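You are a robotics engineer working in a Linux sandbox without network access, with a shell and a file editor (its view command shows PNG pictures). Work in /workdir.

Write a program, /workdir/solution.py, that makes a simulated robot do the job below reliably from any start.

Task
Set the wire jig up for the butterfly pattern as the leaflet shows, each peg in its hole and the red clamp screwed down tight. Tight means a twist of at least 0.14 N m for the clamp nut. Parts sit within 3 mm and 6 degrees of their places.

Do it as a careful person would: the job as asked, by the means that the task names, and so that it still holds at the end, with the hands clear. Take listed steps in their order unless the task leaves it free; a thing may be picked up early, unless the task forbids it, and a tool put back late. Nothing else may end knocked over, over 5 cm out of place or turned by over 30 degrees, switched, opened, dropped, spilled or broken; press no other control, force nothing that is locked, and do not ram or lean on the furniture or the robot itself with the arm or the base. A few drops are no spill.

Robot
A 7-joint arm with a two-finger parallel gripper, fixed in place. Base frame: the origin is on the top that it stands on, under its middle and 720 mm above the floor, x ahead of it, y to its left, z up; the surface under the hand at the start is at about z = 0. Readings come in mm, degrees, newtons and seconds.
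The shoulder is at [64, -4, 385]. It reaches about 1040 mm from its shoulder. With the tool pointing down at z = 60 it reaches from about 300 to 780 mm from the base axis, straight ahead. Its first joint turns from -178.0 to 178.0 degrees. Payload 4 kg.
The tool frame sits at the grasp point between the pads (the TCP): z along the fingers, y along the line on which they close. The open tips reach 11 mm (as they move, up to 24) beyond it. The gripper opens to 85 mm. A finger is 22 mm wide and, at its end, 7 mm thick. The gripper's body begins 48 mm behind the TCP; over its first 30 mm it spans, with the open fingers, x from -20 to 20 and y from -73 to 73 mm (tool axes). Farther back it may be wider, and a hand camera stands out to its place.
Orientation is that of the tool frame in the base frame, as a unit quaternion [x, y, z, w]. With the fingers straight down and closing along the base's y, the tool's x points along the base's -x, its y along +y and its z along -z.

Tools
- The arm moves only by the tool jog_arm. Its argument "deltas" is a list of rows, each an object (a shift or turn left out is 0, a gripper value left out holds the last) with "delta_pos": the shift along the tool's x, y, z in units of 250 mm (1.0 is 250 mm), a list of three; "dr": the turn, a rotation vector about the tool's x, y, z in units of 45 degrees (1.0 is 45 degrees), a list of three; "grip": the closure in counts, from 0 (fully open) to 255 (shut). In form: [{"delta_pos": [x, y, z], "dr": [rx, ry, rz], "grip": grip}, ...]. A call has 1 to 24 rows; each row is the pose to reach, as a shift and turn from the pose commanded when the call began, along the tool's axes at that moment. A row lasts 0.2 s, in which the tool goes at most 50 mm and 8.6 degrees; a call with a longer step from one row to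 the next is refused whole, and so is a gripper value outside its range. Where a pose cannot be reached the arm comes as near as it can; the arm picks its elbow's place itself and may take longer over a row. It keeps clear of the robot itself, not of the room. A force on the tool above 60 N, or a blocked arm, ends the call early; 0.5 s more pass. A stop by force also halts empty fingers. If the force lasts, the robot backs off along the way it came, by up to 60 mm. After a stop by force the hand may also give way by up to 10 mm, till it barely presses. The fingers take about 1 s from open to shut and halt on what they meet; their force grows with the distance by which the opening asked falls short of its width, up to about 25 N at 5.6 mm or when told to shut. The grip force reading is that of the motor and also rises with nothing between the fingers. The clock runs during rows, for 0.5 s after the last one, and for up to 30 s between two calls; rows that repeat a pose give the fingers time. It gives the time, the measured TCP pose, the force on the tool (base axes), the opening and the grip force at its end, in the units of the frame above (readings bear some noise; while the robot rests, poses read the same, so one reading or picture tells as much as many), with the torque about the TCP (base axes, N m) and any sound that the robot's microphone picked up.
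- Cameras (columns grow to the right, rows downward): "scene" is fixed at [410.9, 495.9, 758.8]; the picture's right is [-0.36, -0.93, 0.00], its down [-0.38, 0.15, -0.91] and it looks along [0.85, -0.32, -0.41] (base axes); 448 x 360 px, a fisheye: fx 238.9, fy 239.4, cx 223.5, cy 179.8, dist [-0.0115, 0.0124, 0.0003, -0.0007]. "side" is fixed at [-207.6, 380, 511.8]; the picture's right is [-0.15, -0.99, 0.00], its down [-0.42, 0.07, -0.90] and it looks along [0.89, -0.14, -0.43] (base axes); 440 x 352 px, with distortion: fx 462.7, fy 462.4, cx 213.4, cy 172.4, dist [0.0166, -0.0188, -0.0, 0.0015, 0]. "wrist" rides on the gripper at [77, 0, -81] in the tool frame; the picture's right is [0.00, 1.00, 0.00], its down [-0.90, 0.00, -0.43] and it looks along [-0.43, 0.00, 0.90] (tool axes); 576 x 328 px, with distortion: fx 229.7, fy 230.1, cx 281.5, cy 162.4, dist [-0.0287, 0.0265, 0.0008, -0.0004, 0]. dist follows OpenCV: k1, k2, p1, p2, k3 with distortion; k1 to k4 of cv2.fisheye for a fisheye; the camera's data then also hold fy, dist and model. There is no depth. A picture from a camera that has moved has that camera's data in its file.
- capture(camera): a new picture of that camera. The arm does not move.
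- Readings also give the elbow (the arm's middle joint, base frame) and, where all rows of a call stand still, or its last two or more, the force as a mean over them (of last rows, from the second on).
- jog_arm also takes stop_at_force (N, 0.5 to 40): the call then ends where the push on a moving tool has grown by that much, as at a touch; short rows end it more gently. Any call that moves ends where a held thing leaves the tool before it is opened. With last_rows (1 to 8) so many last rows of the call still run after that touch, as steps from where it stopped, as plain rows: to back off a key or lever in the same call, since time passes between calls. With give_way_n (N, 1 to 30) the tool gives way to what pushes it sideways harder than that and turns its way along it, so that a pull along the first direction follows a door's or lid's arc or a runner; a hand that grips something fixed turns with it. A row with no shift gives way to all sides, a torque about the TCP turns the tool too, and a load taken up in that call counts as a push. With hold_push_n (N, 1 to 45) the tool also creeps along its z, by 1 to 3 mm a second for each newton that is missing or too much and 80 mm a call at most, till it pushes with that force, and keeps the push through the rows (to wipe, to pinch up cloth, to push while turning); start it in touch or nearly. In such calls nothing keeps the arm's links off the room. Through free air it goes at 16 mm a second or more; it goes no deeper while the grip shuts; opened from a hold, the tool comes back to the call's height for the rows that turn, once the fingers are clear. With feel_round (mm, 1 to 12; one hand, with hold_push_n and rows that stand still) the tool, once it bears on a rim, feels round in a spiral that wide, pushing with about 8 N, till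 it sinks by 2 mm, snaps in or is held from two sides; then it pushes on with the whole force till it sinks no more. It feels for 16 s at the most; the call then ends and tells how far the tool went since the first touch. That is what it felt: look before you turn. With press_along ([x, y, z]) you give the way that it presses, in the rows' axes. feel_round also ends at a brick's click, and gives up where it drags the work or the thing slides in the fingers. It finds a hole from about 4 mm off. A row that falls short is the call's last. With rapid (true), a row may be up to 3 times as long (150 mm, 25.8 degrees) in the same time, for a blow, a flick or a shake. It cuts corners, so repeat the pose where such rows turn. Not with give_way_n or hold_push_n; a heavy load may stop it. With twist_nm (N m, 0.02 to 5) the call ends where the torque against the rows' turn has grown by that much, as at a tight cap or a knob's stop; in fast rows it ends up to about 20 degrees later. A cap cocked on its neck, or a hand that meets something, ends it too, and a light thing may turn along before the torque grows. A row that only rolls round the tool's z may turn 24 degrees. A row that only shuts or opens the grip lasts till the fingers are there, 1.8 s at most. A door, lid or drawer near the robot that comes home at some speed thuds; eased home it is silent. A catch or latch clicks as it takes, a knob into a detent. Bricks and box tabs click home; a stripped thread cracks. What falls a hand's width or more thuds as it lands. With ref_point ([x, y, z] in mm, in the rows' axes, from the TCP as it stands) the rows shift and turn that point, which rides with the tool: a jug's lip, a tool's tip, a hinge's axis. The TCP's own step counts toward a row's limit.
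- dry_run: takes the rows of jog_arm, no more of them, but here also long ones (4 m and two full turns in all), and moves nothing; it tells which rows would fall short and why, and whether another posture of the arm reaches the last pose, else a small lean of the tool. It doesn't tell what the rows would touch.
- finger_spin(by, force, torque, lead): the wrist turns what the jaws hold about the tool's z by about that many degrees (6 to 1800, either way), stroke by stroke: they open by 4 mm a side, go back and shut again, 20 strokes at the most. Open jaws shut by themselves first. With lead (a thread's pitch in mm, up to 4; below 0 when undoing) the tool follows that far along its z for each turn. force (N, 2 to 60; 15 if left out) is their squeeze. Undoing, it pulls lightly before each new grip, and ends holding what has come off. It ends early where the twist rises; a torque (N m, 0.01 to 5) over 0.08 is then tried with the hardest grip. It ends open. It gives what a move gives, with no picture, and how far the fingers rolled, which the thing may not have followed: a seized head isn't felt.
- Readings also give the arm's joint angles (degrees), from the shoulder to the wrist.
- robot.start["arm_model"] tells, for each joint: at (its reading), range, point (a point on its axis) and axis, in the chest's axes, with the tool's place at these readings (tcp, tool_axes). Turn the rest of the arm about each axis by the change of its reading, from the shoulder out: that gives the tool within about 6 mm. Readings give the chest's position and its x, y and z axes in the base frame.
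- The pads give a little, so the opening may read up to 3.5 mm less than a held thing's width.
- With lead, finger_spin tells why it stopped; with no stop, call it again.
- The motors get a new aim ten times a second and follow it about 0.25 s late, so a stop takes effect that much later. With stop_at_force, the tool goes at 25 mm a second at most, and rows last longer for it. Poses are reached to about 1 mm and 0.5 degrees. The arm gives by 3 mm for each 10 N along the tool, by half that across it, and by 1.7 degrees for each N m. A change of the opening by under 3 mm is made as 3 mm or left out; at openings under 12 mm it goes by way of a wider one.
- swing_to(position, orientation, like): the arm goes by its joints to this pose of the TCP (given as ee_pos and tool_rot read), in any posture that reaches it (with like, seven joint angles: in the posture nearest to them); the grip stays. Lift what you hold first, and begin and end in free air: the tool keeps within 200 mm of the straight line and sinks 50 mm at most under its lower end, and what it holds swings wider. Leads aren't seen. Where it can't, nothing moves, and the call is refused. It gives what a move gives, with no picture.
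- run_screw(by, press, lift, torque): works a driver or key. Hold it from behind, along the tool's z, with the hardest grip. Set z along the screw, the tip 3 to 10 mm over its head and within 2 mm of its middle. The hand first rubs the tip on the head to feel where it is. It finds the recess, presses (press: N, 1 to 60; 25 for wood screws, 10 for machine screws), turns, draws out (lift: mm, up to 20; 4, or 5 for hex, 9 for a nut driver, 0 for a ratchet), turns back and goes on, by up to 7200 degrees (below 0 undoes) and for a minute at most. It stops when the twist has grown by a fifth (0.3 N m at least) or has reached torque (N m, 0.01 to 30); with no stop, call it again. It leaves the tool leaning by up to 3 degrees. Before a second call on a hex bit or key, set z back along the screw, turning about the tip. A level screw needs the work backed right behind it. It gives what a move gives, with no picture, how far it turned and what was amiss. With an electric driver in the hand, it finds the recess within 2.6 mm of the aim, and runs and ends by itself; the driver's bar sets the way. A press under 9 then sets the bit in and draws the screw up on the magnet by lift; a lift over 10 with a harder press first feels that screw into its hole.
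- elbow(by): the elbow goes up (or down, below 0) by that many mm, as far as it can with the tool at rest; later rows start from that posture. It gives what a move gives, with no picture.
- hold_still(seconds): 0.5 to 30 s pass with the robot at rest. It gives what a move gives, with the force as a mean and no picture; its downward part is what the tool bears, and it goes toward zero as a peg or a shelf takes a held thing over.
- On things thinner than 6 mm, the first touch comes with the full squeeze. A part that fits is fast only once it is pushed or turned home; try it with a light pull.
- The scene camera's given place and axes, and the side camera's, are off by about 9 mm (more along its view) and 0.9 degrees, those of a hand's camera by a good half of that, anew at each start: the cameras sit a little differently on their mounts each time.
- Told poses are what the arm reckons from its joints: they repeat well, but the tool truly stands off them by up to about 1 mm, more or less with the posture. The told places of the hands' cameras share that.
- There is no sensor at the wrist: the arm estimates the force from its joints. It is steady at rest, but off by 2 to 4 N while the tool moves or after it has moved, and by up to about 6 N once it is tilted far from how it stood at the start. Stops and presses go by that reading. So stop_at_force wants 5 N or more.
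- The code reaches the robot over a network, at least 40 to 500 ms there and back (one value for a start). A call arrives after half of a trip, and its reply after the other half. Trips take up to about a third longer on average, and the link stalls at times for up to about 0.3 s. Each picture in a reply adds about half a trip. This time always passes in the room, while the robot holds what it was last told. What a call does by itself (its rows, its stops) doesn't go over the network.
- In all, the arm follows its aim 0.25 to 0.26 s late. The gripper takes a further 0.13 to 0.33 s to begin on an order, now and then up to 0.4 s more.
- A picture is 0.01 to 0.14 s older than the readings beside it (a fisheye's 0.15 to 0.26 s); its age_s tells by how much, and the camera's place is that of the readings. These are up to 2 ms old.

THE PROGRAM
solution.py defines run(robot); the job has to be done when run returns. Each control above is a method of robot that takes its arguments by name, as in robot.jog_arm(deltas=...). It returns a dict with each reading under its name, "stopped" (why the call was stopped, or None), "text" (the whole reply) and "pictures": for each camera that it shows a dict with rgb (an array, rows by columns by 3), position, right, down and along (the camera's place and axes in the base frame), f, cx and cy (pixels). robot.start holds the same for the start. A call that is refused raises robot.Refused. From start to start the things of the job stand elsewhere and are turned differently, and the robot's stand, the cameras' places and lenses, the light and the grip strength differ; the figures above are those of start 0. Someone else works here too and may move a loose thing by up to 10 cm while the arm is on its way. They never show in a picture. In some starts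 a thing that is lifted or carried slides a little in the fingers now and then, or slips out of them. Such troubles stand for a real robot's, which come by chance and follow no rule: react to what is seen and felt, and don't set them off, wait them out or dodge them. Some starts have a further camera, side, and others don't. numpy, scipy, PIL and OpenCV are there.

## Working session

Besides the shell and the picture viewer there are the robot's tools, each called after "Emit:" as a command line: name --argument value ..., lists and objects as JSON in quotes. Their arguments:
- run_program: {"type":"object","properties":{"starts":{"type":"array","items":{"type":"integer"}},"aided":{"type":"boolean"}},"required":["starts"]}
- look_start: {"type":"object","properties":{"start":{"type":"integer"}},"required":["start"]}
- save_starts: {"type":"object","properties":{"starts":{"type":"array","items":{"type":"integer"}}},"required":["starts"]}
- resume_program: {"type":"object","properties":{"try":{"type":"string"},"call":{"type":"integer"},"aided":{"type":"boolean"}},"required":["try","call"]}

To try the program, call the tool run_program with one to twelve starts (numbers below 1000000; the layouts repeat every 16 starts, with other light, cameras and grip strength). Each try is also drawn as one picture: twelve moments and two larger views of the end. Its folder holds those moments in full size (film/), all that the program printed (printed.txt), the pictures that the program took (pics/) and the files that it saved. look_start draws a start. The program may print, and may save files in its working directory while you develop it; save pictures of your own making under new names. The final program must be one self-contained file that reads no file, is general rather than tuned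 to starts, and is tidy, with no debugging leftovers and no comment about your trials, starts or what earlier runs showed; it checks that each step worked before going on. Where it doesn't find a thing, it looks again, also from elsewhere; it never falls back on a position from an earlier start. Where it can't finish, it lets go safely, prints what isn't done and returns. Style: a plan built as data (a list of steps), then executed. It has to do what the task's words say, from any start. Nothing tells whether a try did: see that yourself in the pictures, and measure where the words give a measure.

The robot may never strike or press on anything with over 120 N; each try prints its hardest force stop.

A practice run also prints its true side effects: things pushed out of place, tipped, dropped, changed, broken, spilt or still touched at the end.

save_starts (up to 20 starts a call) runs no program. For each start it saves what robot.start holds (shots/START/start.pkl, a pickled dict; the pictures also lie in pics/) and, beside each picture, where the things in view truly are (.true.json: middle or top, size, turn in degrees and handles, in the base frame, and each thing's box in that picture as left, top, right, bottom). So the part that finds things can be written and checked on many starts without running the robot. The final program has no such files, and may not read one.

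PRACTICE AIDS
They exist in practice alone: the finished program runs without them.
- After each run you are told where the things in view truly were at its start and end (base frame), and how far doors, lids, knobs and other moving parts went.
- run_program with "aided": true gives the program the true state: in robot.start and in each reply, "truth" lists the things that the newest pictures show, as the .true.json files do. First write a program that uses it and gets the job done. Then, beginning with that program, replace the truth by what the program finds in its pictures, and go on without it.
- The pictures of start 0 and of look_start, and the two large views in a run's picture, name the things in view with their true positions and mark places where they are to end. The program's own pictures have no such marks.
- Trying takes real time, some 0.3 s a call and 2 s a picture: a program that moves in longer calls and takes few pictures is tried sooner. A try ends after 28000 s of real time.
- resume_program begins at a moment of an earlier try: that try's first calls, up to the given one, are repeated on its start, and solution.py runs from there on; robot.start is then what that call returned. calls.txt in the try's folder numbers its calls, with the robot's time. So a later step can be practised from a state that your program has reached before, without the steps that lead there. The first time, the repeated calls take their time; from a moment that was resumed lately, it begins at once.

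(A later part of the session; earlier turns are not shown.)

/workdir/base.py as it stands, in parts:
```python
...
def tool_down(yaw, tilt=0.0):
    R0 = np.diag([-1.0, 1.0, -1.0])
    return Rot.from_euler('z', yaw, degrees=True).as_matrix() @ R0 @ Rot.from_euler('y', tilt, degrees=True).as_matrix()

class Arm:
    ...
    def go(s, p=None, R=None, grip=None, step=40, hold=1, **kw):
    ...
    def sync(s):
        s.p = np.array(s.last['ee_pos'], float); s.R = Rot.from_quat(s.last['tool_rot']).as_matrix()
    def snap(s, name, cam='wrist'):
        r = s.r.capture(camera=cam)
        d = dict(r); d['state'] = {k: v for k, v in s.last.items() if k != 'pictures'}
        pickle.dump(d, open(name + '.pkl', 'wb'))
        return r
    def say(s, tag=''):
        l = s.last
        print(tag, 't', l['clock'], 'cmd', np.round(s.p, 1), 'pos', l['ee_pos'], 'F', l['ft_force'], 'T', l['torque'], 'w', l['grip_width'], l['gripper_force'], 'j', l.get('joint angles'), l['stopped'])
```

```bash
cd /workdir; cat runs/*4_start0/printed.txt | cut -c1-260
```

```text
c0 t 4.0 cmd [542.6 159.9 182.8] pos [542.4, 159.0, 182.6] F [-0.3, 1.1, 0.8] T [-0.21, -0.19, -0.15] w 85.0 0.0 j [17.5, 40.8, -0.8, 91.4, 0.5, 47.8, 141.6] None
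c1 t 6.8 cmd [534.  145.  153.9] pos [533.6, 144.9, 153.7] F [0.8, 1.0, 0.9] T [-0.05, 0.06, -0.04] w 85.0 0.1 j [28.1, 43.1, 18.1, 95.8, -18.0, 44.0, 88.5] None
c2 t 9.1 cmd [521.3 150.3 153.9] pos [521.2, 150.3, 153.5] F [0.1, -0.1, 1.2] T [0.03, -0.09, -0.08] w 85.0 0.1 j [36.7, 44.0, 29.9, 98.4, -29.3, 45.5, 52.2] None
c3 t 11.4 cmd [516.  163.  153.9] pos [516.5, 162.9, 153.2] F [0.1, -1.3, 1.5] T [0.18, -0.19, -0.03] w 85.0 0.0 j [45.0, 46.9, 41.4, 98.9, -39.3, 49.6, 14.0] None
c4 t 13.8 cmd [470.4 163.  135.8] pos [470.3, 163.1, 135.7] F [-1.8, -0.9, 0.9] T [0.12, -0.37, 0.14] w 85.0 0.1 j [29.0, 36.8, -1.6, 129.8, -58.6, -15.8, 29.9] None
c5 t 16.9 cmd [545.6 163.  154.7] pos [545.8, 162.8, 154.3] F [-1.4, 0.0, 0.0] T [-0.16, -0.18, -0.03] w 85.0 0.2 j [32.8, 55.8, 33.7, 74.6, -30.7, 73.8, 5.4] None
c6 t 18.6 cmd [545.5 163.  250.4] pos [545.1, 162.9, 250.4] F [0.3, -0.1, 0.7] T [0.01, -0.07, 0.0] w 85.0 0.0 j [40.8, 39.4, 38.1, 87.3, -26.5, 62.7, 3.5] None
c7 t 20.9 cmd [521.3 175.7 153.9] pos [521.8, 175.8, 153.4] F [-0.6, 0.2, 0.4] T [0.05, -0.26, -0.16] w 85.0 0.0 j [47.6, 48.9, 44.7, 96.8, -41.9, 52.4, -31.0] None
c8 t 23.1 cmd [534.  209.3 145.4] pos [533.9, 208.8, 144.8] F [-0.5, 1.0, 0.9] T [-0.08, -0.08, -0.15] w 85.0 0.1 j [61.8, 63.6, 61.7, 83.8, -42.1, 66.5, -87.4] None
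c9 t 26.6 cmd [507.2 163.  125. ] pos [507.3, 162.6, 124.8] F [-0.6, 1.0, 1.6] T [-0.06, -0.19, -0.09] w 85.0 0.0 j [39.1, 46.5, 30.2, 101.2, -33.5, 41.4, 9.2] None
 t 28.9 cmd [564. 173.  80.] pos [563.9, 173.0, 79.2] F [-0.2, 0.8, 0.9] T [-0.16, -0.15, -0.17] w 0.0 19.8 j [35.2, 56.0, 28.2, 88.9, -34.4, 44.1, 7.8] None
STOPPED stopped in row 11: the force on the tool changed by as much as was asked; the commanded pose now lies on the row's line, as far along as the tool got
clock: 31.9
ee_pos: [563.9, 173.1, 64.0]
tool_rot: [1.0, 0.0, -0.002, 0.0]
ft_force: [-1.3, 0.2, 1.6]
torque: [-0.11, -0.18, 0.04]
grip_width: 0.0
gripper_force: 19.6
joint angles: [34.6, 57.6, 27.3, 88.8, -35.0, 42.6, 8.2]
elbow: [357.0, 197.0, 608.1]
joints allow a turn about the tool's z of: [200.0, -240.0]
chest position: [-0.0, -0.1, 384.7]
chest axes: [[1.0, 0.0, 0.0], [0.0, 1.0, 0.0], [0.0, 0.0, 1.0]]
stopped in row 11: the force on the tool changed by as much as was asked; the commanded pose now lies on the row's line, as far along as the tool got
clock: 33.4
ee_pos: [564.1, 173.2, 64.0]
tool_rot: [1.0, 0.0, -0.001, 0.0]
ft_force: [-0.9, 0.3, 1.2]
mean force: [-1.03, 0.28, 1.3]
torque: [-0.11, -0.16, 0.03]
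grip_width: 0.0
gripper_force: 19.5
joint angles: [34.6, 57.6, 27.3, 88.8, -35.0, 42.5, 8.2]
elbow: [357.0, 197.0, 608.1]
chest position: [-0.0, -0.1, 384.7]
chest axes: [[1.0, 0.0, 0.0], [0.0, 1.0, 0.0], [0.0, 0.0, 1.0]]
 t 34.4 cmd [564. 173. 100.] pos [564.5, 173.4, 100.4] F [-0.6, 0.4, 0.9] T [0.08, -0.14, -0.06] w 0.0 19.8 j [35.8, 53.8, 29.0, 89.0, -32.8, 45.7, 6.5] None
g230 t 36.0 cmd [564. 173. 100.] pos [564.4, 173.3, 100.0] F [-0.5, 0.2, 1.0] T [0.09, -0.1, -0.07] w 8.0 0.1 j [35.8, 53.8, 29.0, 89.0, -32.8, 45.7, 6.5] None
g200 t 37.9 cmd [564. 173. 100.] pos [564.3, 173.3, 100.0] F [-0.4, 0.3, 0.9] T [0.09, -0.11, -0.06] w 17.8 0.1 j [35.8, 53.8, 29.0, 89.0, -32.8, 45.7, 6.5] None
g170 t 39.8 cmd [564. 173. 100.] pos [564.3, 173.3, 99.9] F [-0.4, 0.2, 0.9] T [0.08, -0.11, -0.07] w 28.0 0.1 j [35.8, 53.8, 29.0, 89.0, -32.8, 45.7, 6.5] None
g140 t 41.7 cmd [564. 173. 100.] pos [564.3, 173.3, 99.9] F [-0.4, 0.2, 1.0] T [0.09, -0.1, -0.06] w 38.1 0.1 j [35.8, 53.8, 29.0, 89.0, -32.8, 45.7, 6.5] None
g100 t 43.6 cmd [564. 173. 100.] pos [564.3, 173.3, 99.9] F [-0.4, 0.2, 1.0] T [0.1, -0.09, -0.08] w 52.1 0.0 j [35.8, 53.9, 29.0, 89.0, -32.8, 45.7, 6.5] None
g0 t 45.7 cmd [564. 173. 100.] pos [564.2, 173.2, 99.8] F [-0.4, 0.2, 1.0] T [0.09, -0.1, -0.08] w 85.0 0.0 j [35.8, 53.9, 29.0, 89.0, -32.8, 45.7, 6.5] None
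(763, 256, 66) would fall short: row 1 (row 1: joint 4 at its end (1 is at the shoulder); short by 11.0 mm and 1.0 degrees; no clear posture reaches the last pose from here; it does with the tool turned by [5.0, -14.0, 0.0] degrees about the base axes)
(763, 198, 66) every row is in reach
(763, 140, 66) every row is in reach
(763, 306, 66) would fall short: row 1 (row 1: joint 4 at its end (1 is at the shoulder); short by 30.0 mm and 3.0 degrees; no clear posture reaches the last pose from here; it does with the tool turned by [28.0, -11.0, 0.0] degrees about the base axes)
(713, 356, 66) would fall short: row 1 (row 1: joint 4 at its end (1 is at the shoulder); short by 7.0 mm and 1.0 degrees; no clear posture reaches the last pose from here; it does with the tool turned by [7.0, -13.0, 0.0] degrees about the base axes)
(734, 68, 50) every row is in reach
(305, 140, 66) every row is in reach
(255, 140, 66) every row is in reach
(284, 68, 50) every row is in reach
(334, 18, 50) every row is in reach
(284, 118, 50) every row is in reach
r0 t 48.9 cmd [342.  198.  150.3] pos [341.9, 197.1, 149.1] F [-1.1, 0.2, 0.9] T [-0.14, -0.3, -0.02] w 85.0 0.1 j [57.0, 33.1, 30.1, 126.1, -34.3, 28.7, -0.3] None
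r1 t 50.8 cmd [304.2  68.  107.3] pos [304.7, 67.6, 105.6] F [-0.6, 1.8, -0.5] T [-0.27, -0.16, -0.15] w 85.0 0.0 j [17.8, 35.0, 3.2, 143.1, -43.0, 2.5, 27.9] None
r2 t 54.9 cmd [673.3 198.  141.3] pos [673.1, 197.9, 141.9] F [-1.5, 0.2, 0.0] T [-0.11, -0.33, -0.12] w 85.0 0.1 j [36.5, 54.2, 30.5, 80.1, -31.5, 38.7, 2.4] None
r3 t 56.8 cmd [686.2  68.   97.1] pos [686.2, 67.8, 97.1] F [-0.8, 0.8, 0.6] T [-0.21, -0.15, 0.01] w 85.0 0.0 j [20.0, 55.6, 23.3, 85.1, -34.9, 30.4, 19.8] None
```

```bash
cd /workdir; cat > vis.py <<'EOF'
import pickle,cv2,numpy as np,sys,glob
def load(run,n):
    r=glob.glob(f'runs/*{run}')[0] if not run.startswith('runs') else run
    return pickle.load(open(f'{r}/{n}.pkl','rb'))
def sheet(ims,cols,out,labels=None):
    h=max(i.shape[0] for i in ims); w=max(i.shape[1] for i in ims)
    ims=[np.ascontiguousarray(np.pad(i,((0,h-i.shape[0]),(0,w-i.shape[1]),(0,0)))) for i in ims]
    if labels:
        for i,l in zip(ims,labels): cv2.putText(i,str(l),(3,15),0,0.5,(255,0,255),1)
    while len(ims)%cols: ims.append(ims[0]*0)
    cv2.imwrite(out,np.vstack([np.hstack(ims[i:i+cols]) for i in range(0,len(ims),cols)])[:,:,::-1])
if __name__=='__main__':
    run,cols,k=sys.argv[1],int(sys.argv[2]),float(sys.argv[3]); crop=eval(sys.argv[4]); names=sys.argv[5:]
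    ims=[]
    for n in names:
        im=list(load(run,n)['pictures'].values())[0]['rgb']
        if crop: im=im[crop[1]:crop[3],crop[0]:crop[2]]
        ims.append(cv2.resize(im,None,fx=k,fy=k,interpolation=cv2.INTER_CUBIC))
    sheet(ims,cols,'view/v.png',names)
EOF
python3 vis.py 004_start0 3 1 None c0 c3 c4 c5 c6 c8 c9 closed g170 r0 r1 r2 r3
cat > t2.py <<'EOF'
from vis import *
from scipy.optimize import least_squares
from scipy.spatial.transform import Rotation as Rot
def K(p): return np.array([[p['f'],0,p['cx']],[0,p['fy'],p['cy']],[0,0,1]])
obs=[]
for n in [f'c{i}' for i in range(10)]:
    d=load('004_start0',n); p=d['pictures']['wrist']; st_=d['state']
    g=cv2.cvtColor(p['rgb'],cv2.COLOR_RGB2GRAY).astype('f4')
    bg=cv2.morphologyEx(cv2.GaussianBlur(g,(0,0),0.8),cv2.MORPH_CLOSE,np.ones((15,15)))
    r=1-g/bg
    k,lab,st,c=cv2.connectedComponentsWithStats(((r>0.5)&(bg>70)).astype('u1'))
    pts=[]
    yy,xx=np.mgrid[:g.shape[0],:g.shape[1]]
    for i in range(1,k):
        if 4<=st[i,4]<120 and 0.5<st[i,2]/st[i,3]<2:
            m=cv2.dilate((lab==i).astype('u1'),np.ones((3,3)))>0
            w=np.clip(r,0,0.7)*m
            pts.append([(w*xx).sum()/w.sum(),(w*yy).sum()/w.sum(),w.sum()/0.7])
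    pts=np.array(pts)
    u=cv2.undistortPoints(pts[:,None,:2].copy(),K(p),p['dist'])[:,0]
    Rc=np.array([p['right'],p['down'],p['along']]).T
    dd=np.c_[u,np.ones(len(u))]@Rc.T
    X=p['position']+dd*((46-p['position'][2])/dd[:,2])[:,None]
    ij=np.round((X[:,:2]-[534,113])/20)
    ok=(abs(ij[:,0])<=4)&(ij[:,1]>=0)&(ij[:,1]<=5)
    obj=np.c_[ij[ok,0]*20,(ij[ok,1]-2.5)*20,0*ij[ok,0]]; px=pts[ok,:2].copy()
    _,rv,tv,inl=cv2.solvePnPRansac(obj,px,K(p),p['dist'],reprojectionError=1.0); inl=inl[:,0]; obj=obj[inl];px=px[inl]
    pr=cv2.projectPoints(obj,rv,tv,K(p),p['dist'])[0][:,0]
    Rt=Rot.from_quat(st_['tool_rot']).as_matrix()
    print(n,len(inl),'pnp',np.std(pr-px).round(3), (p['position']+Rc@tv[:,0]).round(2), Rot.from_matrix(Rc@cv2.Rodrigues(rv)[0]).as_rotvec(degrees=True).round(2), (Rt.T@(p['position']-st_['ee_pos'])).round(2), Rot.from_matrix(Rt.T@Rc).as_rotvec(degrees=True).round(2))
    obs.append((p,Rc,cv2.Rodrigues(rv)[0],tv[:,0]))
def res(x):
    out=[]
    for p,Rc,Rp,t in obs:
        Rc2=Rc@Rot.from_rotvec(x[3:6],degrees=True).as_matrix(); c=p['position']+Rc@x[:3]
        out.append(np.r_[c+Rc2@t-x[6:9], 3*(Rot.from_matrix(Rc2@Rp)*Rot.from_rotvec(x[9:12],degrees=True).inv()).as_rotvec(degrees=True)])
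    return np.concatenate(out)
s=least_squares(res,np.r_[np.zeros(6),534,163,40,0,0,0]); print(s.x.round(2)); print(res(s.x).reshape(-1,6).round(2))
EOF
python3 t2.py
```

```text
c0 8 pnp 0.37 [537.15 159.34  26.92] [-14.04 -44.14   0.29] [ 76.69   0.34 -81.72] [-20.   -20.03  88.29]
c1 10 pnp 0.036 [534.78 170.02  58.27] [-49.89  -0.38   0.1 ] [ 77.25   0.48 -81.77] [-20.09 -20.07  88.36]
c2 8 pnp 0.325 [534.28 158.75  33.2 ] [-35.5   35.87   0.15] [ 77.63   0.38 -81.94] [-20.   -19.96  88.42]
c3 7 pnp 0.383 [533.68 159.46  33.49] [-4.200e-01  5.197e+01  2.000e-02] [ 77.26  -0.15 -81.75] [-20.03 -19.99  88.41]
c4 43 pnp 0.061 [536.91 159.59  52.54] [-0.44 -0.44  0.09] [ 77.51  -0.53 -81.6 ] [-20.   -19.89  88.43]
c5 7 pnp 0.129 [527.85 159.98  28.77] [ 1.73 79.88  0.31] [ 77.28  -0.18 -82.09] [-20.07 -19.95  88.52]
c6 10 pnp 0.367 [535.11 159.13  33.1 ] [ 0.76 49.74  0.29] [ 77.67  -0.37 -81.71] [-20.03 -19.97  88.4 ]
c7 7 pnp 0.095 [534.16 159.93  33.75] [35.9  36.22  0.13] [ 77.37  -0.59 -81.96] [-20.08 -19.87  88.4 ]
c8 13 pnp 0.071 [534.83 155.14  51.36] [1.79 0.59 0.14] [ 76.88  -0.62 -81.97] [-20.07 -19.94  88.43]
c9 6 pnp 0.046 [548.79 159.86  66.23] [-0.29 51.07  0.1 ] [ 77.46  -0.3  -81.65] [-20.03 -19.97  88.38]
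[   1.98  -42.28  -14.91   -0.79   -7.5   179.2   533.94  166.46   56.71
    4.23    2.98 -179.35]
[[ 9.460e+00 -5.010e+00 -1.334e+01 -1.220e+01  1.135e+01 -1.870e+00]
 [-1.900e-01  8.390e+00  1.379e+01  6.130e+00  1.182e+01 -5.900e-01]
 [-5.400e-01 -5.100e-01 -1.110e+01  5.070e+00  2.600e-01  2.000e-02]
 [ 7.900e-01 -3.300e-01 -9.370e+00 -2.630e+00 -9.760e+00 -1.120e+00]
 [-3.770e+00 -6.500e-01  8.770e+00 -4.470e+00 -1.320e+00  3.900e-01]
 [-2.320e+00 -1.260e+00 -1.421e+01 -7.620e+00 -4.080e+00  2.990e+00]
 [-2.320e+01  2.480e+00  1.290e+00 -4.510e+00 -1.160e+00  5.700e-01]
 [ 1.290e+00 -7.600e-01 -7.260e+00 -1.439e+01 -4.700e+00 -9.200e-01]
 [-6.800e-01 -6.900e-01  9.420e+00  3.739e+01  4.710e+00  1.310e+00]
 [ 1.915e+01 -1.650e+00  2.200e+01 -2.760e+00 -7.110e+00 -7.900e-01]]
```

View /workdir/view/v.png

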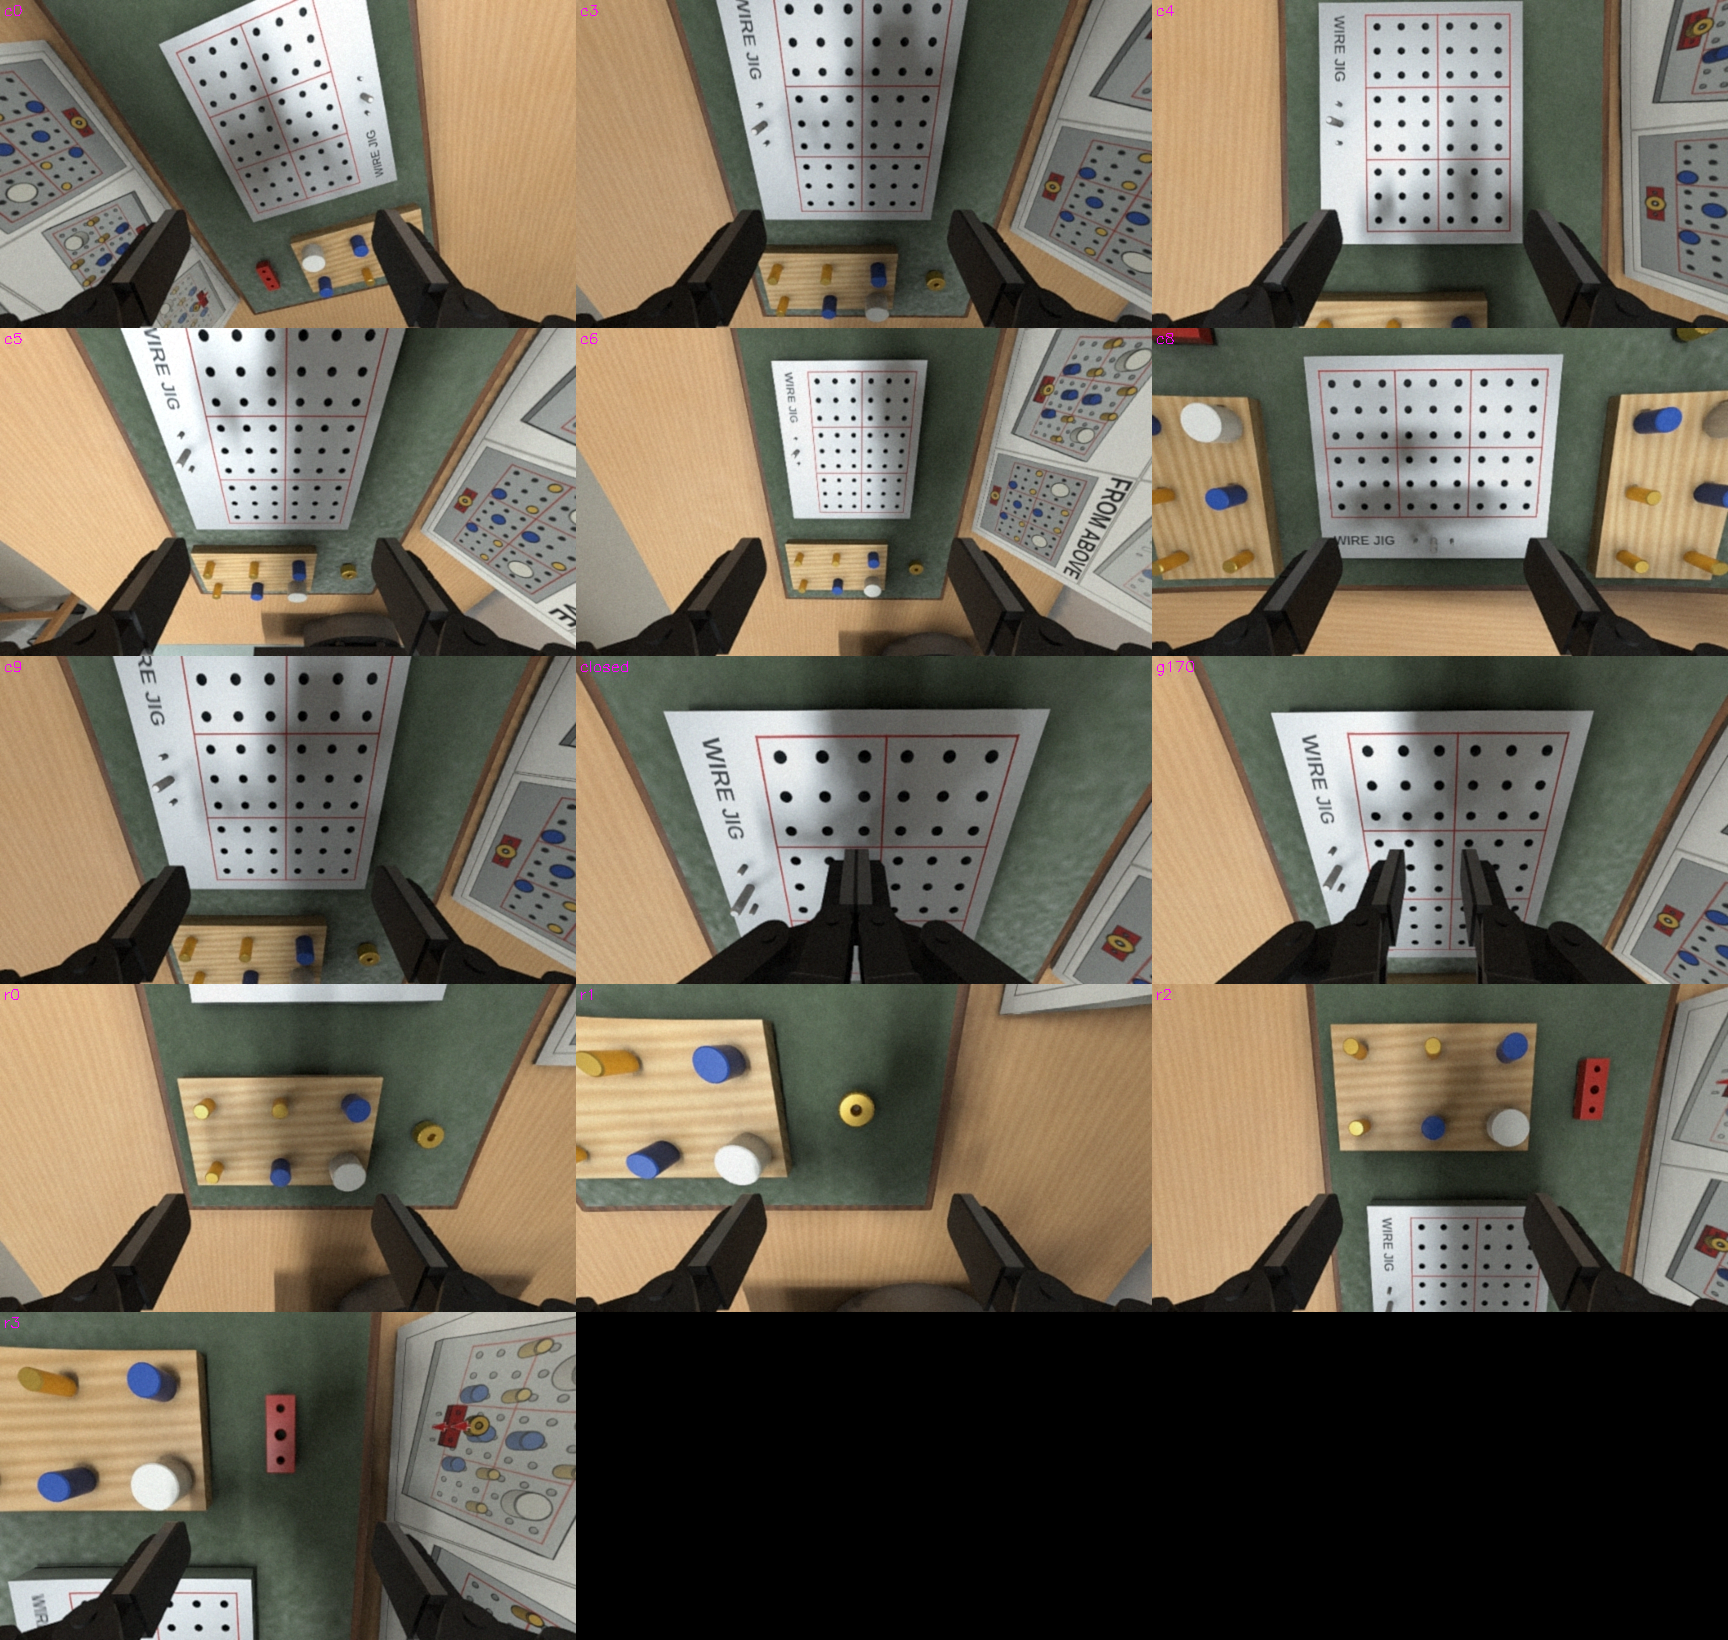

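```bash
cd /workdir; cat > t2.py <<'EOF'
from vis import *
from scipy.optimize import least_squares
from scipy.spatial.transform import Rotation as Rot
np.set_printoptions(suppress=True,linewidth=200)
for s in range(16):
    d=pickle.load(open(f'shots/{s}/start.pkl','rb')); p=d['pictures']['wrist']; am=d['arm_model']
    Rc=np.array([p['right'],p['down'],p['along']]).T; Rt=Rot.from_quat(d['tool_rot']).as_matrix()
    print(s,(Rt.T@(p['position']-d['ee_pos'])).round(2),(Rt.T@Rc)[:,2].round(4),p['f'],p['cx'],p['cy'],p['dist'], (np.array(am['tcp'])+d['chest position']-d['ee_pos']).round(1), d['joint angles'])
def K(p): return np.array([[p['f'],0,p['cx']],[0,p['fy'],p['cy']],[0,0,1]])
obs=[]
for n in [f'c{i}' for i in range(10)]+['closed','g0']:
    d=load('004_start0',n); p=d['pictures']['wrist']; st_=d['state']
    g=cv2.cvtColor(p['rgb'],cv2.COLOR_RGB2GRAY).astype('f4')
    bg=cv2.morphologyEx(cv2.GaussianBlur(g,(0,0),0.8),cv2.MORPH_CLOSE,np.ones((19,19)))
    r=1-g/bg
    k,lab,st,c=cv2.connectedComponentsWithStats(((r>0.5)&(bg>70)).astype('u1'))
    pts=[]
    yy,xx=np.mgrid[:g.shape[0],:g.shape[1]]
    for i in range(1,k):
        if 4<=st[i,4]<220 and 0.5<st[i,2]/st[i,3]<2:
            m=cv2.dilate((lab==i).astype('u1'),np.ones((3,3)))>0
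            w=np.clip(r,0,0.7)*m
            pts.append([(w*xx).sum()/w.sum(),(w*yy).sum()/w.sum(),st[i,4]])
    pts=np.array(pts)
    u=cv2.undistortPoints(pts[:,None,:2].copy(),K(p),p['dist'])[:,0]
    Rc=np.array([p['right'],p['down'],p['along']]).T
    dd=np.c_[u,np.ones(len(u))]@Rc.T
    X=p['position']+dd*((48-p['position'][2])/dd[:,2])[:,None]
    ij=np.round((X[:,:2]-[534,111])/20)
    ok=(abs(ij[:,0])<=4)&(ij[:,1]>=0)&(ij[:,1]<=5)
    obj=np.c_[ij[ok,0]*20,(ij[ok,1]-2.5)*20,0*ij[ok,0]]; px=pts[ok,:2].copy(); ar=pts[ok,2]
    def f(x):
        return (cv2.projectPoints(obj,x[:3],x[3:],K(p),p['dist'])[0][:,0]-px).ravel()
    x=np.r_[cv2.Rodrigues(Rc.T)[0][:,0],Rc.T@([534,161,48]-p['position'])]
    x=least_squares(f,x,loss='cauchy',f_scale=1).x
    inl=np.hypot(*f(x).reshape(-1,2).T)<0.5; obj=obj[inl];px=px[inl]; ar=ar[inl]
    x=least_squares(f,x).x
    Rp=cv2.Rodrigues(x[:3])[0]; Xc=obj@Rp.T+x[3:]; area=ar*Xc[:,2]**3/p['f']**2/abs(Xc@Rp[:,2])
    print(n,len(px),'pnp',np.std(f(x)).round(3), (p['position']+Rc@x[3:]).round(2), Rot.from_matrix(Rc@Rp).as_rotvec(degrees=True).round(2),'dia',np.median(2*np.sqrt(area/np.pi)).round(2))
    obs.append((p,Rc,Rp,x[3:]))
for free in (0,1):
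  def res(x):
    out=[]
    for p,Rc,Rp,t in obs:
        Rc2=Rc@Rot.from_rotvec(x[3:6],degrees=True).as_matrix(); c=p['position']+Rc@x[:3]
        out.append(np.r_[c+Rc2@t*(1+free*x[12])-x[6:9], 3*(Rot.from_matrix(Rc2@Rp)*Rot.from_rotvec(x[9:12],degrees=True).inv()).as_rotvec(degrees=True)])
    return np.concatenate(out)
  s=least_squares(res,np.r_[np.zeros(6),534,163,40,0,0,0,0]); print(s.x.round(3)); print(res(s.x).reshape(-1,6).round(2))
EOF
python3 t2.py
```

```text
0 [ 76.5    0.16 -81.8 ] [-0.4303 -0.0003  0.9027] 229.7 281.5 162.4 [-0.0287  0.0265  0.0008 -0.0004  0.    ] [-0.2 -0.2 -0.2] [46.3, 30.5, -8.4, 80.9, 4.5, 68.7, 124.8]
1 [ 77.2   0.5 -81.7] [-0.4305  0.001   0.9026] 229.7 281.5 162.4 [-0.0287  0.0265  0.0008 -0.0004  0.    ] [0.2 0.2 0. ] [17.8, 31.3, 48.2, 83.5, -23.6, 75.7, -147.9]
2 [ 77.4   0.7 -81.8] [-0.4284 -0.0011  0.9036] 229.7 281.5 162.4 [-0.0287  0.0265  0.0008 -0.0004  0.    ] [ 0.   0.  -0.2] [12.8, 39.2, 45.6, 86.5, -29.4, 66.9, -141.9]
3 [ 76.4  -0.5 -82.2] [-0.4297  0.0007  0.903 ] 229.7 281.5 162.4 [-0.0287  0.0265  0.0008 -0.0004  0.    ] [0.1 0.3 0.2] [21.7, 28.1, -19.7, 77.4, 9.4, 76.1, 138.5]
4 [ 77.    1.  -81.9] [-0.4301 -0.0013  0.9028] 229.7 281.5 162.4 [-0.0287  0.0265  0.0008 -0.0004  0.    ] [ 0.   0.2 -0.2] [0.5, 22.7, -39.2, 96.9, 15.4, 65.9, 136.1]
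5 [ 77.44  -0.37 -82.06] [-0.4305 -0.0012  0.9027] 229.7 281.5 162.4 [-0.0287  0.0265  0.0008 -0.0004  0.    ] [-0.1 -0.2  0.2] [40.1, 48.7, 83.2, 87.3, -48.5, 86.7, -136.6]
6 [ 76.74  -1.04 -81.99] [-0.4317  0.0002  0.902 ] 229.7 281.5 162.4 [-0.0287  0.0265  0.0008 -0.0004  0.    ] [ 0.3 -0.2  0.1] [26.5, 32.1, 53.1, 96.9, -27.8, 65.3, -145.3]
7 [ 77.84   0.28 -81.86] [-0.4306 -0.0004  0.9026] 229.7 281.5 162.4 [-0.0287  0.0265  0.0008 -0.0004  0.    ] [0.2 0.1 0.1] [-1.1, 25.9, -39.6, 87.4, 17.0, 72.6, 139.4]
8 [ 76.96   0.76 -81.84] [-0.4309 -0.0018  0.9024] 229.7 281.5 162.4 [-0.0287  0.0265  0.0008 -0.0004  0.    ] [ 0.   0.  -0.1] [-12.9, 4.9, 18.5, 110.3, -1.7, 65.2, -147.9]
9 [ 75.74  -0.25 -81.95] [-0.43    0.0019  0.9029] 229.7 281.5 162.4 [-0.0287  0.0265  0.0008 -0.0004  0.    ] [0.4 0.  0.2] [-18.2, 43.9, -57.7, 84.9, 38.1, 72.2, 135.9]
10 [ 76.5  -0.3 -82. ] [-0.4293  0.0009  0.9031] 229.7 281.5 162.4 [-0.0287  0.0265  0.0008 -0.0004  0.    ] [-0.1  0.2  0.1] [59.5, 16.1, -4.2, 97.9, 1.3, 66.0, 115.9]
11 [ 77.6  -0.5 -81.9] [-0.431  -0.0003  0.9023] 229.7 281.5 162.4 [-0.0287  0.0265  0.0008 -0.0004  0.    ] [ 0.1 -0.1  0. ] [-12.1, 5.7, 18.6, 112.1, -2.0, 62.5, -148.4]
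12 [ 76.6   0.7 -81.8] [-0.4301 -0.0005  0.9028] 229.7 281.5 162.4 [-0.0287  0.0265  0.0008 -0.0004  0.    ] [-0.2  0.1 -0.1] [27.8, 34.5, -12.1, 74.4, 7.2, 71.8, 139.9]
13 [ 76.6   -0.76 -82.  ] [-0.4304  0.0009  0.9027] 229.7 281.5 162.4 [-0.0287  0.0265  0.0008 -0.0004  0.    ] [ 0.   0.1 -0. ] [2.5, 31.6, -37.3, 80.4, 19.3, 74.4, 139.1]
14 [ 77.7   0.  -82. ] [-0.431  -0.0011  0.9023] 229.7 281.5 162.4 [-0.0287  0.0265  0.0008 -0.0004  0.    ] [-0.2  0.2  0.1] [33.9, 30.9, -10.2, 84.8, 5.8, 64.8, 134.8]
15 [ 77.4   0.7 -81.8] [-0.4311 -0.0017  0.9023] 229.7 281.5 162.4 [-0.0287  0.0265  0.0008 -0.0004  0.    ] [ 0.2 -0.1 -0.1] [15.5, 33.3, -24.0, 88.1, 14.7, 61.7, 137.1]
c0 54 pnp 0.07 [527.95 162.06  50.24] [0.43 0.37 0.26] dia 5.38
c1 54 pnp 0.056 [534.82 166.44  50.49] [ 0.54 -0.35  0.25] dia 5.58
c2 53 pnp 0.054 [539.83 164.51  50.49] [ 0.06 -0.54  0.26] dia 5.61
c3 54 pnp 0.057 [541.58 159.53  50.2 ] [-0.34 -0.5   0.23] dia 5.67
c4 54 pnp 0.074 [536.91 159.59  52.51] [-0.52 -0.44  0.09] dia 5.56
c5 21 pnp 0.044 [524.16 159.77  48.18] [-0.19 -0.41  0.27] dia 5.27
c6 54 pnp 0.059 [542.76 159.16  50.01] [-0.31 -0.48  0.23] dia 5.04
c7 53 pnp 0.071 [539.88 154.52  50.37] [-0.65 -0.09  0.26] dia 5.58
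c8 54 pnp 0.072 [534.83 155.17  51.73] [-0.46  0.54  0.17] dia 5.54
c9 48 pnp 0.057 [541.3  159.8   50.44] [-0.38 -0.46  0.22] dia 5.76
closed 29 pnp 0.051 [541.09 159.9   50.33] [-0.35 -0.51  0.25] dia 5.93
g0 52 pnp 0.052 [541.29 159.69  50.24] [-0.35 -0.46  0.23] dia 5.69
[  1.486   7.354  -6.823  -0.457  -0.644   0.6   533.879 160.362  59.946  -0.015  -0.     -0.572   0.   ]
[[ -1.09  -0.73   0.13  -0.03   0.15   0.04]
 [  0.59   0.88   0.31   0.3   -0.07   0.  ]
 [  2.03   0.7    0.29  -0.07   0.03   0.05]
 [  2.47  -0.53  -0.02  -0.02  -0.11  -0.06]
 [ -5.79  -0.39  -0.8    0.39   0.05   0.14]
 [-12.26   0.03  -0.87  -0.22   0.14  -0.11]
 [  2.92   0.     0.04   0.07  -0.06  -0.06]
 [  2.52  -1.94   0.13  -0.23   0.     0.03]
 [  1.24   2.32  -0.16   0.05   0.04   0.09]
 [  2.43  -0.53   0.15  -0.14  -0.02  -0.09]
 [  2.47   0.12   0.46  -0.06  -0.15  -0.01]
 [  2.47   0.07   0.34  -0.04   0.    -0.04]]
[  1.487   7.378  -6.976  -0.457  -0.644   0.6   533.876 160.36   59.969  -0.015  -0.     -0.573   0.001]
[[ -1.09  -0.73   0.11  -0.03   0.15   0.04]
 [  0.59   0.88   0.31   0.3   -0.07   0.  ]
 [  2.03   0.7    0.29  -0.07   0.03   0.05]
 [  2.48  -0.52  -0.02  -0.02  -0.11  -0.06]
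 [ -5.79  -0.39  -0.8    0.39   0.05   0.14]
 [-12.26   0.03  -0.88  -0.22   0.14  -0.11]
 [  2.92   0.    -0.03   0.07  -0.06  -0.06]
 [  2.53  -1.94   0.13  -0.23   0.     0.03]
 [  1.25   2.31  -0.16   0.05   0.04   0.09]
 [  2.45  -0.53   0.16  -0.14  -0.02  -0.09]
 [  2.45   0.12   0.51  -0.06  -0.15  -0.01]
 [  2.44   0.07   0.38  -0.04   0.    -0.04]]
```

```bash
cd /workdir; sed -i 's/ij=np.round((X\[:,:2\]-\[534,111\])\/20)/ij=np.round((X[:,:2]-[534+(10 if n=="c5" else 0),111])\/20)/; s/for s in range(16):/for s in range(0):/' t2.py; python3 t2.py
```

```text
c0 54 pnp 0.07 [527.95 162.06  50.24] [0.43 0.37 0.26] dia 5.38
c1 54 pnp 0.056 [534.82 166.44  50.49] [ 0.54 -0.35  0.25] dia 5.58
c2 53 pnp 0.054 [539.83 164.51  50.49] [ 0.06 -0.54  0.26] dia 5.61
c3 54 pnp 0.057 [541.58 159.53  50.2 ] [-0.34 -0.5   0.23] dia 5.67
c4 54 pnp 0.074 [536.91 159.59  52.51] [-0.52 -0.44  0.09] dia 5.56
c5 51 pnp 0.059 [544.15 159.88  48.38] [-0.2  -0.5   0.29] dia 5.55
c6 54 pnp 0.059 [542.76 159.16  50.01] [-0.31 -0.48  0.23] dia 5.04
c7 53 pnp 0.071 [539.88 154.52  50.37] [-0.65 -0.09  0.26] dia 5.58
c8 54 pnp 0.072 [534.83 155.17  51.73] [-0.46  0.54  0.17] dia 5.54
c9 48 pnp 0.057 [541.3  159.8   50.44] [-0.38 -0.46  0.22] dia 5.76
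closed 29 pnp 0.051 [541.09 159.9   50.33] [-0.35 -0.51  0.25] dia 5.93
g0 52 pnp 0.052 [541.29 159.69  50.24] [-0.35 -0.46  0.23] dia 5.69
[  1.612   0.401  11.662  -0.503  -0.484   0.216 534.742 159.509  40.519  -0.009   0.03   -0.16    0.   ]
[[-0.04 -0.02 -0.07 -0.16 -0.04  0.05]
 [ 0.16 -0.05  0.1   0.15 -0.1   0.01]
 [ 0.2  -0.03  0.08 -0.13  0.08  0.06]
 [-0.17 -0.13 -0.23  0.03 -0.07 -0.05]
 [-0.04 -0.09  0.06 -0.09  0.1   0.06]
 [ 0.09  0.19  0.09  0.11 -0.08 -0.08]
 [ 0.1   0.31 -0.14  0.12 -0.02 -0.06]
 [ 0.09 -0.14 -0.08 -0.11 -0.04  0.04]
 [-0.04 -0.14 -0.18  0.17  0.2   0.08]
 [-0.19 -0.08 -0.07 -0.09  0.03 -0.08]
 [-0.12  0.15  0.28 -0.01 -0.11  0.  ]
 [-0.05  0.03  0.16  0.01  0.05 -0.04]]
[  1.612   0.347  12.05   -0.503  -0.484   0.217 534.749 159.516  40.492  -0.009   0.03   -0.16   -0.002]
[[-0.05 -0.01 -0.01 -0.16 -0.05  0.05]
 [ 0.16 -0.07  0.11  0.15 -0.1   0.01]
 [ 0.18 -0.04  0.09 -0.13  0.08  0.06]
 [-0.19 -0.13 -0.23  0.03 -0.07 -0.05]
 [-0.05 -0.09  0.06 -0.09  0.1   0.06]
 [ 0.06  0.18  0.1   0.11 -0.08 -0.08]
 [ 0.13  0.31  0.05  0.12 -0.02 -0.06]
 [ 0.07 -0.14 -0.08 -0.11 -0.04  0.04]
 [-0.06 -0.13 -0.17  0.17  0.21  0.08]
 [-0.23 -0.08 -0.12 -0.09  0.03 -0.08]
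 [-0.05  0.16  0.15 -0.01 -0.11  0.  ]
 [ 0.02  0.04  0.07  0.01  0.05 -0.04]]
```

```bash
cd /workdir; cat >> base.py <<'EOF'
def G(w): return int(np.clip(round(np.interp(w, [0, 8, 17.8, 28, 38.1, 52.1, 85], [255, 230, 200, 170, 140, 100, 0])), 0, 255))
def truth(r, near, d=30):
    for t in r.get('truth', []):
        if np.hypot(t['centre'][0]-near[0], t['centre'][1]-near[1]) < d and 'jig' not in t['name']: print('   TRUE', t['name'], t['centre'], t['yaw'], t['tilt'], t['foot_top_z'])
EOF
cat > exp3.py <<'EOF'
def run(robot):
    a = Arm(robot)
    a.go([534, 200, 300], tool_down(-60))
    R = tool_down(-180)
    a.go([450, 170, 150], tool_down(-120))
    a.go([400, 68, 80], R, grip=255)
    for P, z in [((400, 68), 40), ((334, 68), 50), ((334, 200), 55), ((734, 68), 50)]:
        a.go([*P, 95]); a.go([*P, 72], hold=2)
        a.go([*P, z], step=2, stop_at_force=6); a.say('touch')
        a.go([*P, 95])
    off = np.array([0.7, 0.5])
    jobs = [((363,140), 18, (534,149), (0,0)), ((305,140), 28, (474,129), (1.0,0)), ((363,198), 12, (454,169), (0,1.0)), ((305,198), 18, (534,189), (2,0))]
    for i, (src, w, dst, err) in enumerate(jobs):
        s = np.array(src) + off; d = np.array(dst) + off + err
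        a.go([*s, 110], R, grip=G(w + 14), hold=2); truth(a.snap(f'a{i}'), s)
        a.go([*s, 66.5], hold=3); a.say('down'); a.snap(f'b{i}')
        a.go(grip=255); a.say('shut'); truth(a.snap(f'c{i}'), s)
        a.go([*s, 84], step=6); a.say('pull')
        a.go([*s, 110], hold=2); a.say('up'); truth(a.snap(f'd{i}'), s)
        a.go([*d, 110]); a.go([*d, 84], hold=3); a.say('over'); truth(a.snap(f'e{i}'), d)
        r = a.go([*d, 64], step=2, stop_at_force=8); a.say('in'); print(r['text'].split('clock')[0]); truth(a.snap(f'f{i}'), d)
        if a.p[2] > 73:
            r = a.go(hold=2, hold_push_n=12, feel_round=4); print(r['text']); a.sync(); truth(a.snap(f'g{i}'), d)
        a.go(grip=G(w + 10)); a.say('open')
        a.go([*a.p[:2], 110], hold=2); truth(a.snap(f'h{i}'), d)
EOF
cat base.py exp3.py > solution.py
```

```text
(no output)
```

Emit:
run_program --starts '[0]' --aided true

```text
start 0: the program ran to its end; ended at 109 s after 91 calls; force stops 0; side effects: none; picture: runs/005_start0/film.png
truly, at the start (base frame, mm): large peg middle [705.0, 140.0, 42.0], turned -180.0 degrees; large peg middle [305.0, 140.0, 42.0], turned -180.0 degrees; medium peg middle [763.0, 140.0, 42.0], turned -180.0 degrees; medium peg middle [363.0, 140.0, 42.0], turned -180.0 degrees; medium peg middle [705.0, 198.0, 42.0], turned -180.0 degrees; medium peg middle [305.0, 198.0, 42.0], turned -180.0 degrees; small peg middle [763.0, 198.0, 42.0], turned 180.0 degrees; small peg middle [363.0, 198.0, 42.0], turned 180.0 degrees; small peg middle [705.0, 256.0, 42.0], turned 180.0 degrees; small peg middle [305.0, 256.0, 42.0], turned 180.0 degrees; small peg middle [763.0, 256.0, 42.0], turned 180.0 degrees; small peg middle [363.0, 256.0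, 42.0], turned 180.0 degrees; wire clamp middle [734.0, 68.0, 34.0], turned 180.0 degrees; clamp nut middle [334.0, 68.0, 34.0], turned 180.0 degrees; wire jig plate middle [534.0, 173.0, 43.0], turned 180.0 degrees; wire jig project board middle [534.0, 153.0, 19.0], turned 180.0 degrees
truly, at the end (base frame, mm): large peg middle [705.0, 140.0, 42.0], turned 180.0 degrees; large peg middle [474.0, 129.0, 44.0], turned 180.0 degrees; medium peg middle [763.0, 140.0, 42.0], turned 180.0 degrees; medium peg middle [534.0, 149.0, 44.0], turned -180.0 degrees; medium peg middle [705.0, 198.0, 42.0], turned 180.0 degrees; medium peg middle [534.0, 189.0, 44.0], turned 180.0 degrees; small peg middle [763.0, 198.0, 42.0], turned -180.0 degrees; small peg middle [454.0, 169.0, 44.0], turned 180.0 degrees; small peg middle [705.0, 256.0, 42.0], turned 180.0 degrees; small peg middle [305.0, 256.0, 42.0], turned -180.0 degrees; small peg middle [763.0, 256.0, 42.0], turned -180.0 degrees; small peg middle [363.0, 256.0, 42.0], turned 180.0 degrees; wire clamp middle [734.0, 68.0, 34.0], turned -180.0 degrees; clamp nut middle [334.0, 68.0, 34.0], turned 180.0 degrees; wire jig plate middle [534.0, 173.0, 43.0], turned 180.0 degrees; wire jig project board middle [534.0, 153.0, 19.0], turned 180.0 degrees
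-0.4, 0.8] T [-0.02, -0.27, -0.11] w 32.9 0.2 j [44.9, 43.7, 8.3, 132.3, -55.1, 7.0, 16.0] None
shut t 91.5 cmd [305.7 198.5  66.5] pos [305.6, 198.8, 66.2] F [-0.8, -0.4, 0.8] T [-0.01, -0.3, -0.11] w 17.8 25.2 j [44.9, 43.7, 8.3, 132.3, -55.1, 7.0, 16.0] None
   TRUE medium peg [305.0, 199.0, 42.0] 180.0 0 [26.0, 58.0]
pull t 93.0 cmd [305.7 198.5  84. ] pos [304.9, 198.6, 84.4] F [0.2, 0.1, -0.5] T [0.1, -0.13, -0.09] w 17.8 24.7 j [50.8, 41.0, 16.2, 132.6, -55.7, 12.9, 16.6] None
up t 94.1 cmd [305.7 198.5 110. ] pos [305.4, 198.3, 110.1] F [-0.4, 1.2, 0.7] T [-0.25, -0.24, 0.02] w 17.8 24.9 j [57.1, 37.4, 24.9, 132.2, -49.5, 19.5, 10.9] None
   TRUE medium peg [305.0, 198.0, 86.0] -180.0 0 [70.0, 102.0]
over t 97.6 cmd [536.7 189.5  84. ] pos [536.3, 189.1, 84.2] F [0.3, 0.6, 0.1] T [-0.2, -0.02, -0.1] w 17.8 24.4 j [40.4, 54.5, 31.6, 94.0, -39.0, 42.8, 9.8] None
   TRUE medium peg [536.0, 189.0, 60.0] 180.0 0 [44.0, 76.0]
STOPPED stopped in row 5: the force on the tool changed by as much as was asked; the commanded pose now lies on the row's line, as far along as the tool got
in t 99.3 cmd [536.5 189.8  80.3] pos [536.5, 189.8, 80.3] F [-0.7, 1.5, 1.7] T [-0.24, -0.17, -0.09] w 17.8 25.2 j [40.3, 54.9, 31.2, 93.9, -39.1, 42.4, 9.8] stopped in row 5: the force on the tool changed by as much as was asked; the commanded pose now lies on the row's line, as far along as the tool got

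   TRUE medium peg [536.0, 190.0, 56.0] 180.0 0 [40.0, 72.0]
STOPPED stopped in row 3: it sank and bears again, or is held from two sides; the commanded pose is now the measured one
clock: 106.0
ee_pos: [534.0, 189.5, 68.2]
tool_rot: [1.0, -0.002, 0.004, -0.001]
ft_force: [-0.2, 0.5, 1.9]
mean force: [-0.3, 0.46, 8.2]
torque: [-0.08, -0.16, -0.13]
grip_width: 17.8
gripper_force: 24.8
joint angles: [39.8, 55.7, 29.8, 94.7, -39.5, 40.1, 10.0]
elbow: [332.1, 218.8, 619.0]
joints allow a turn about the tool's z of: [200.0, -250.0]
the tool went since the first touch: [-2.7, -0.5, -11.9]
chest position: [-0.0, -0.1, 384.7]
chest axes: [[1.0, 0.0, 0.0], [0.0, 1.0, 0.0], [0.0, 0.0, 1.0]]
stopped in row 3: it sank and bears again, or is held from two sides; the commanded pose is now the measured one
   TRUE medium peg [534.0, 189.0, 44.0] 180.0 1 [28.0, 60.0]
open t 107.5 cmd [534.  189.5  68.2] pos [534.0, 189.5, 68.1] F [-0.9, 0.6, 1.2] T [-0.07, -0.15, -0.14] w 28.7 0.1 j [39.8, 55.7, 29.8, 94.7, -39.4, 40.1, 10.0] None
   TRUE medium peg [534.0, 189.0, 44.0] 180.0 0 [28.0, 60.0]
```

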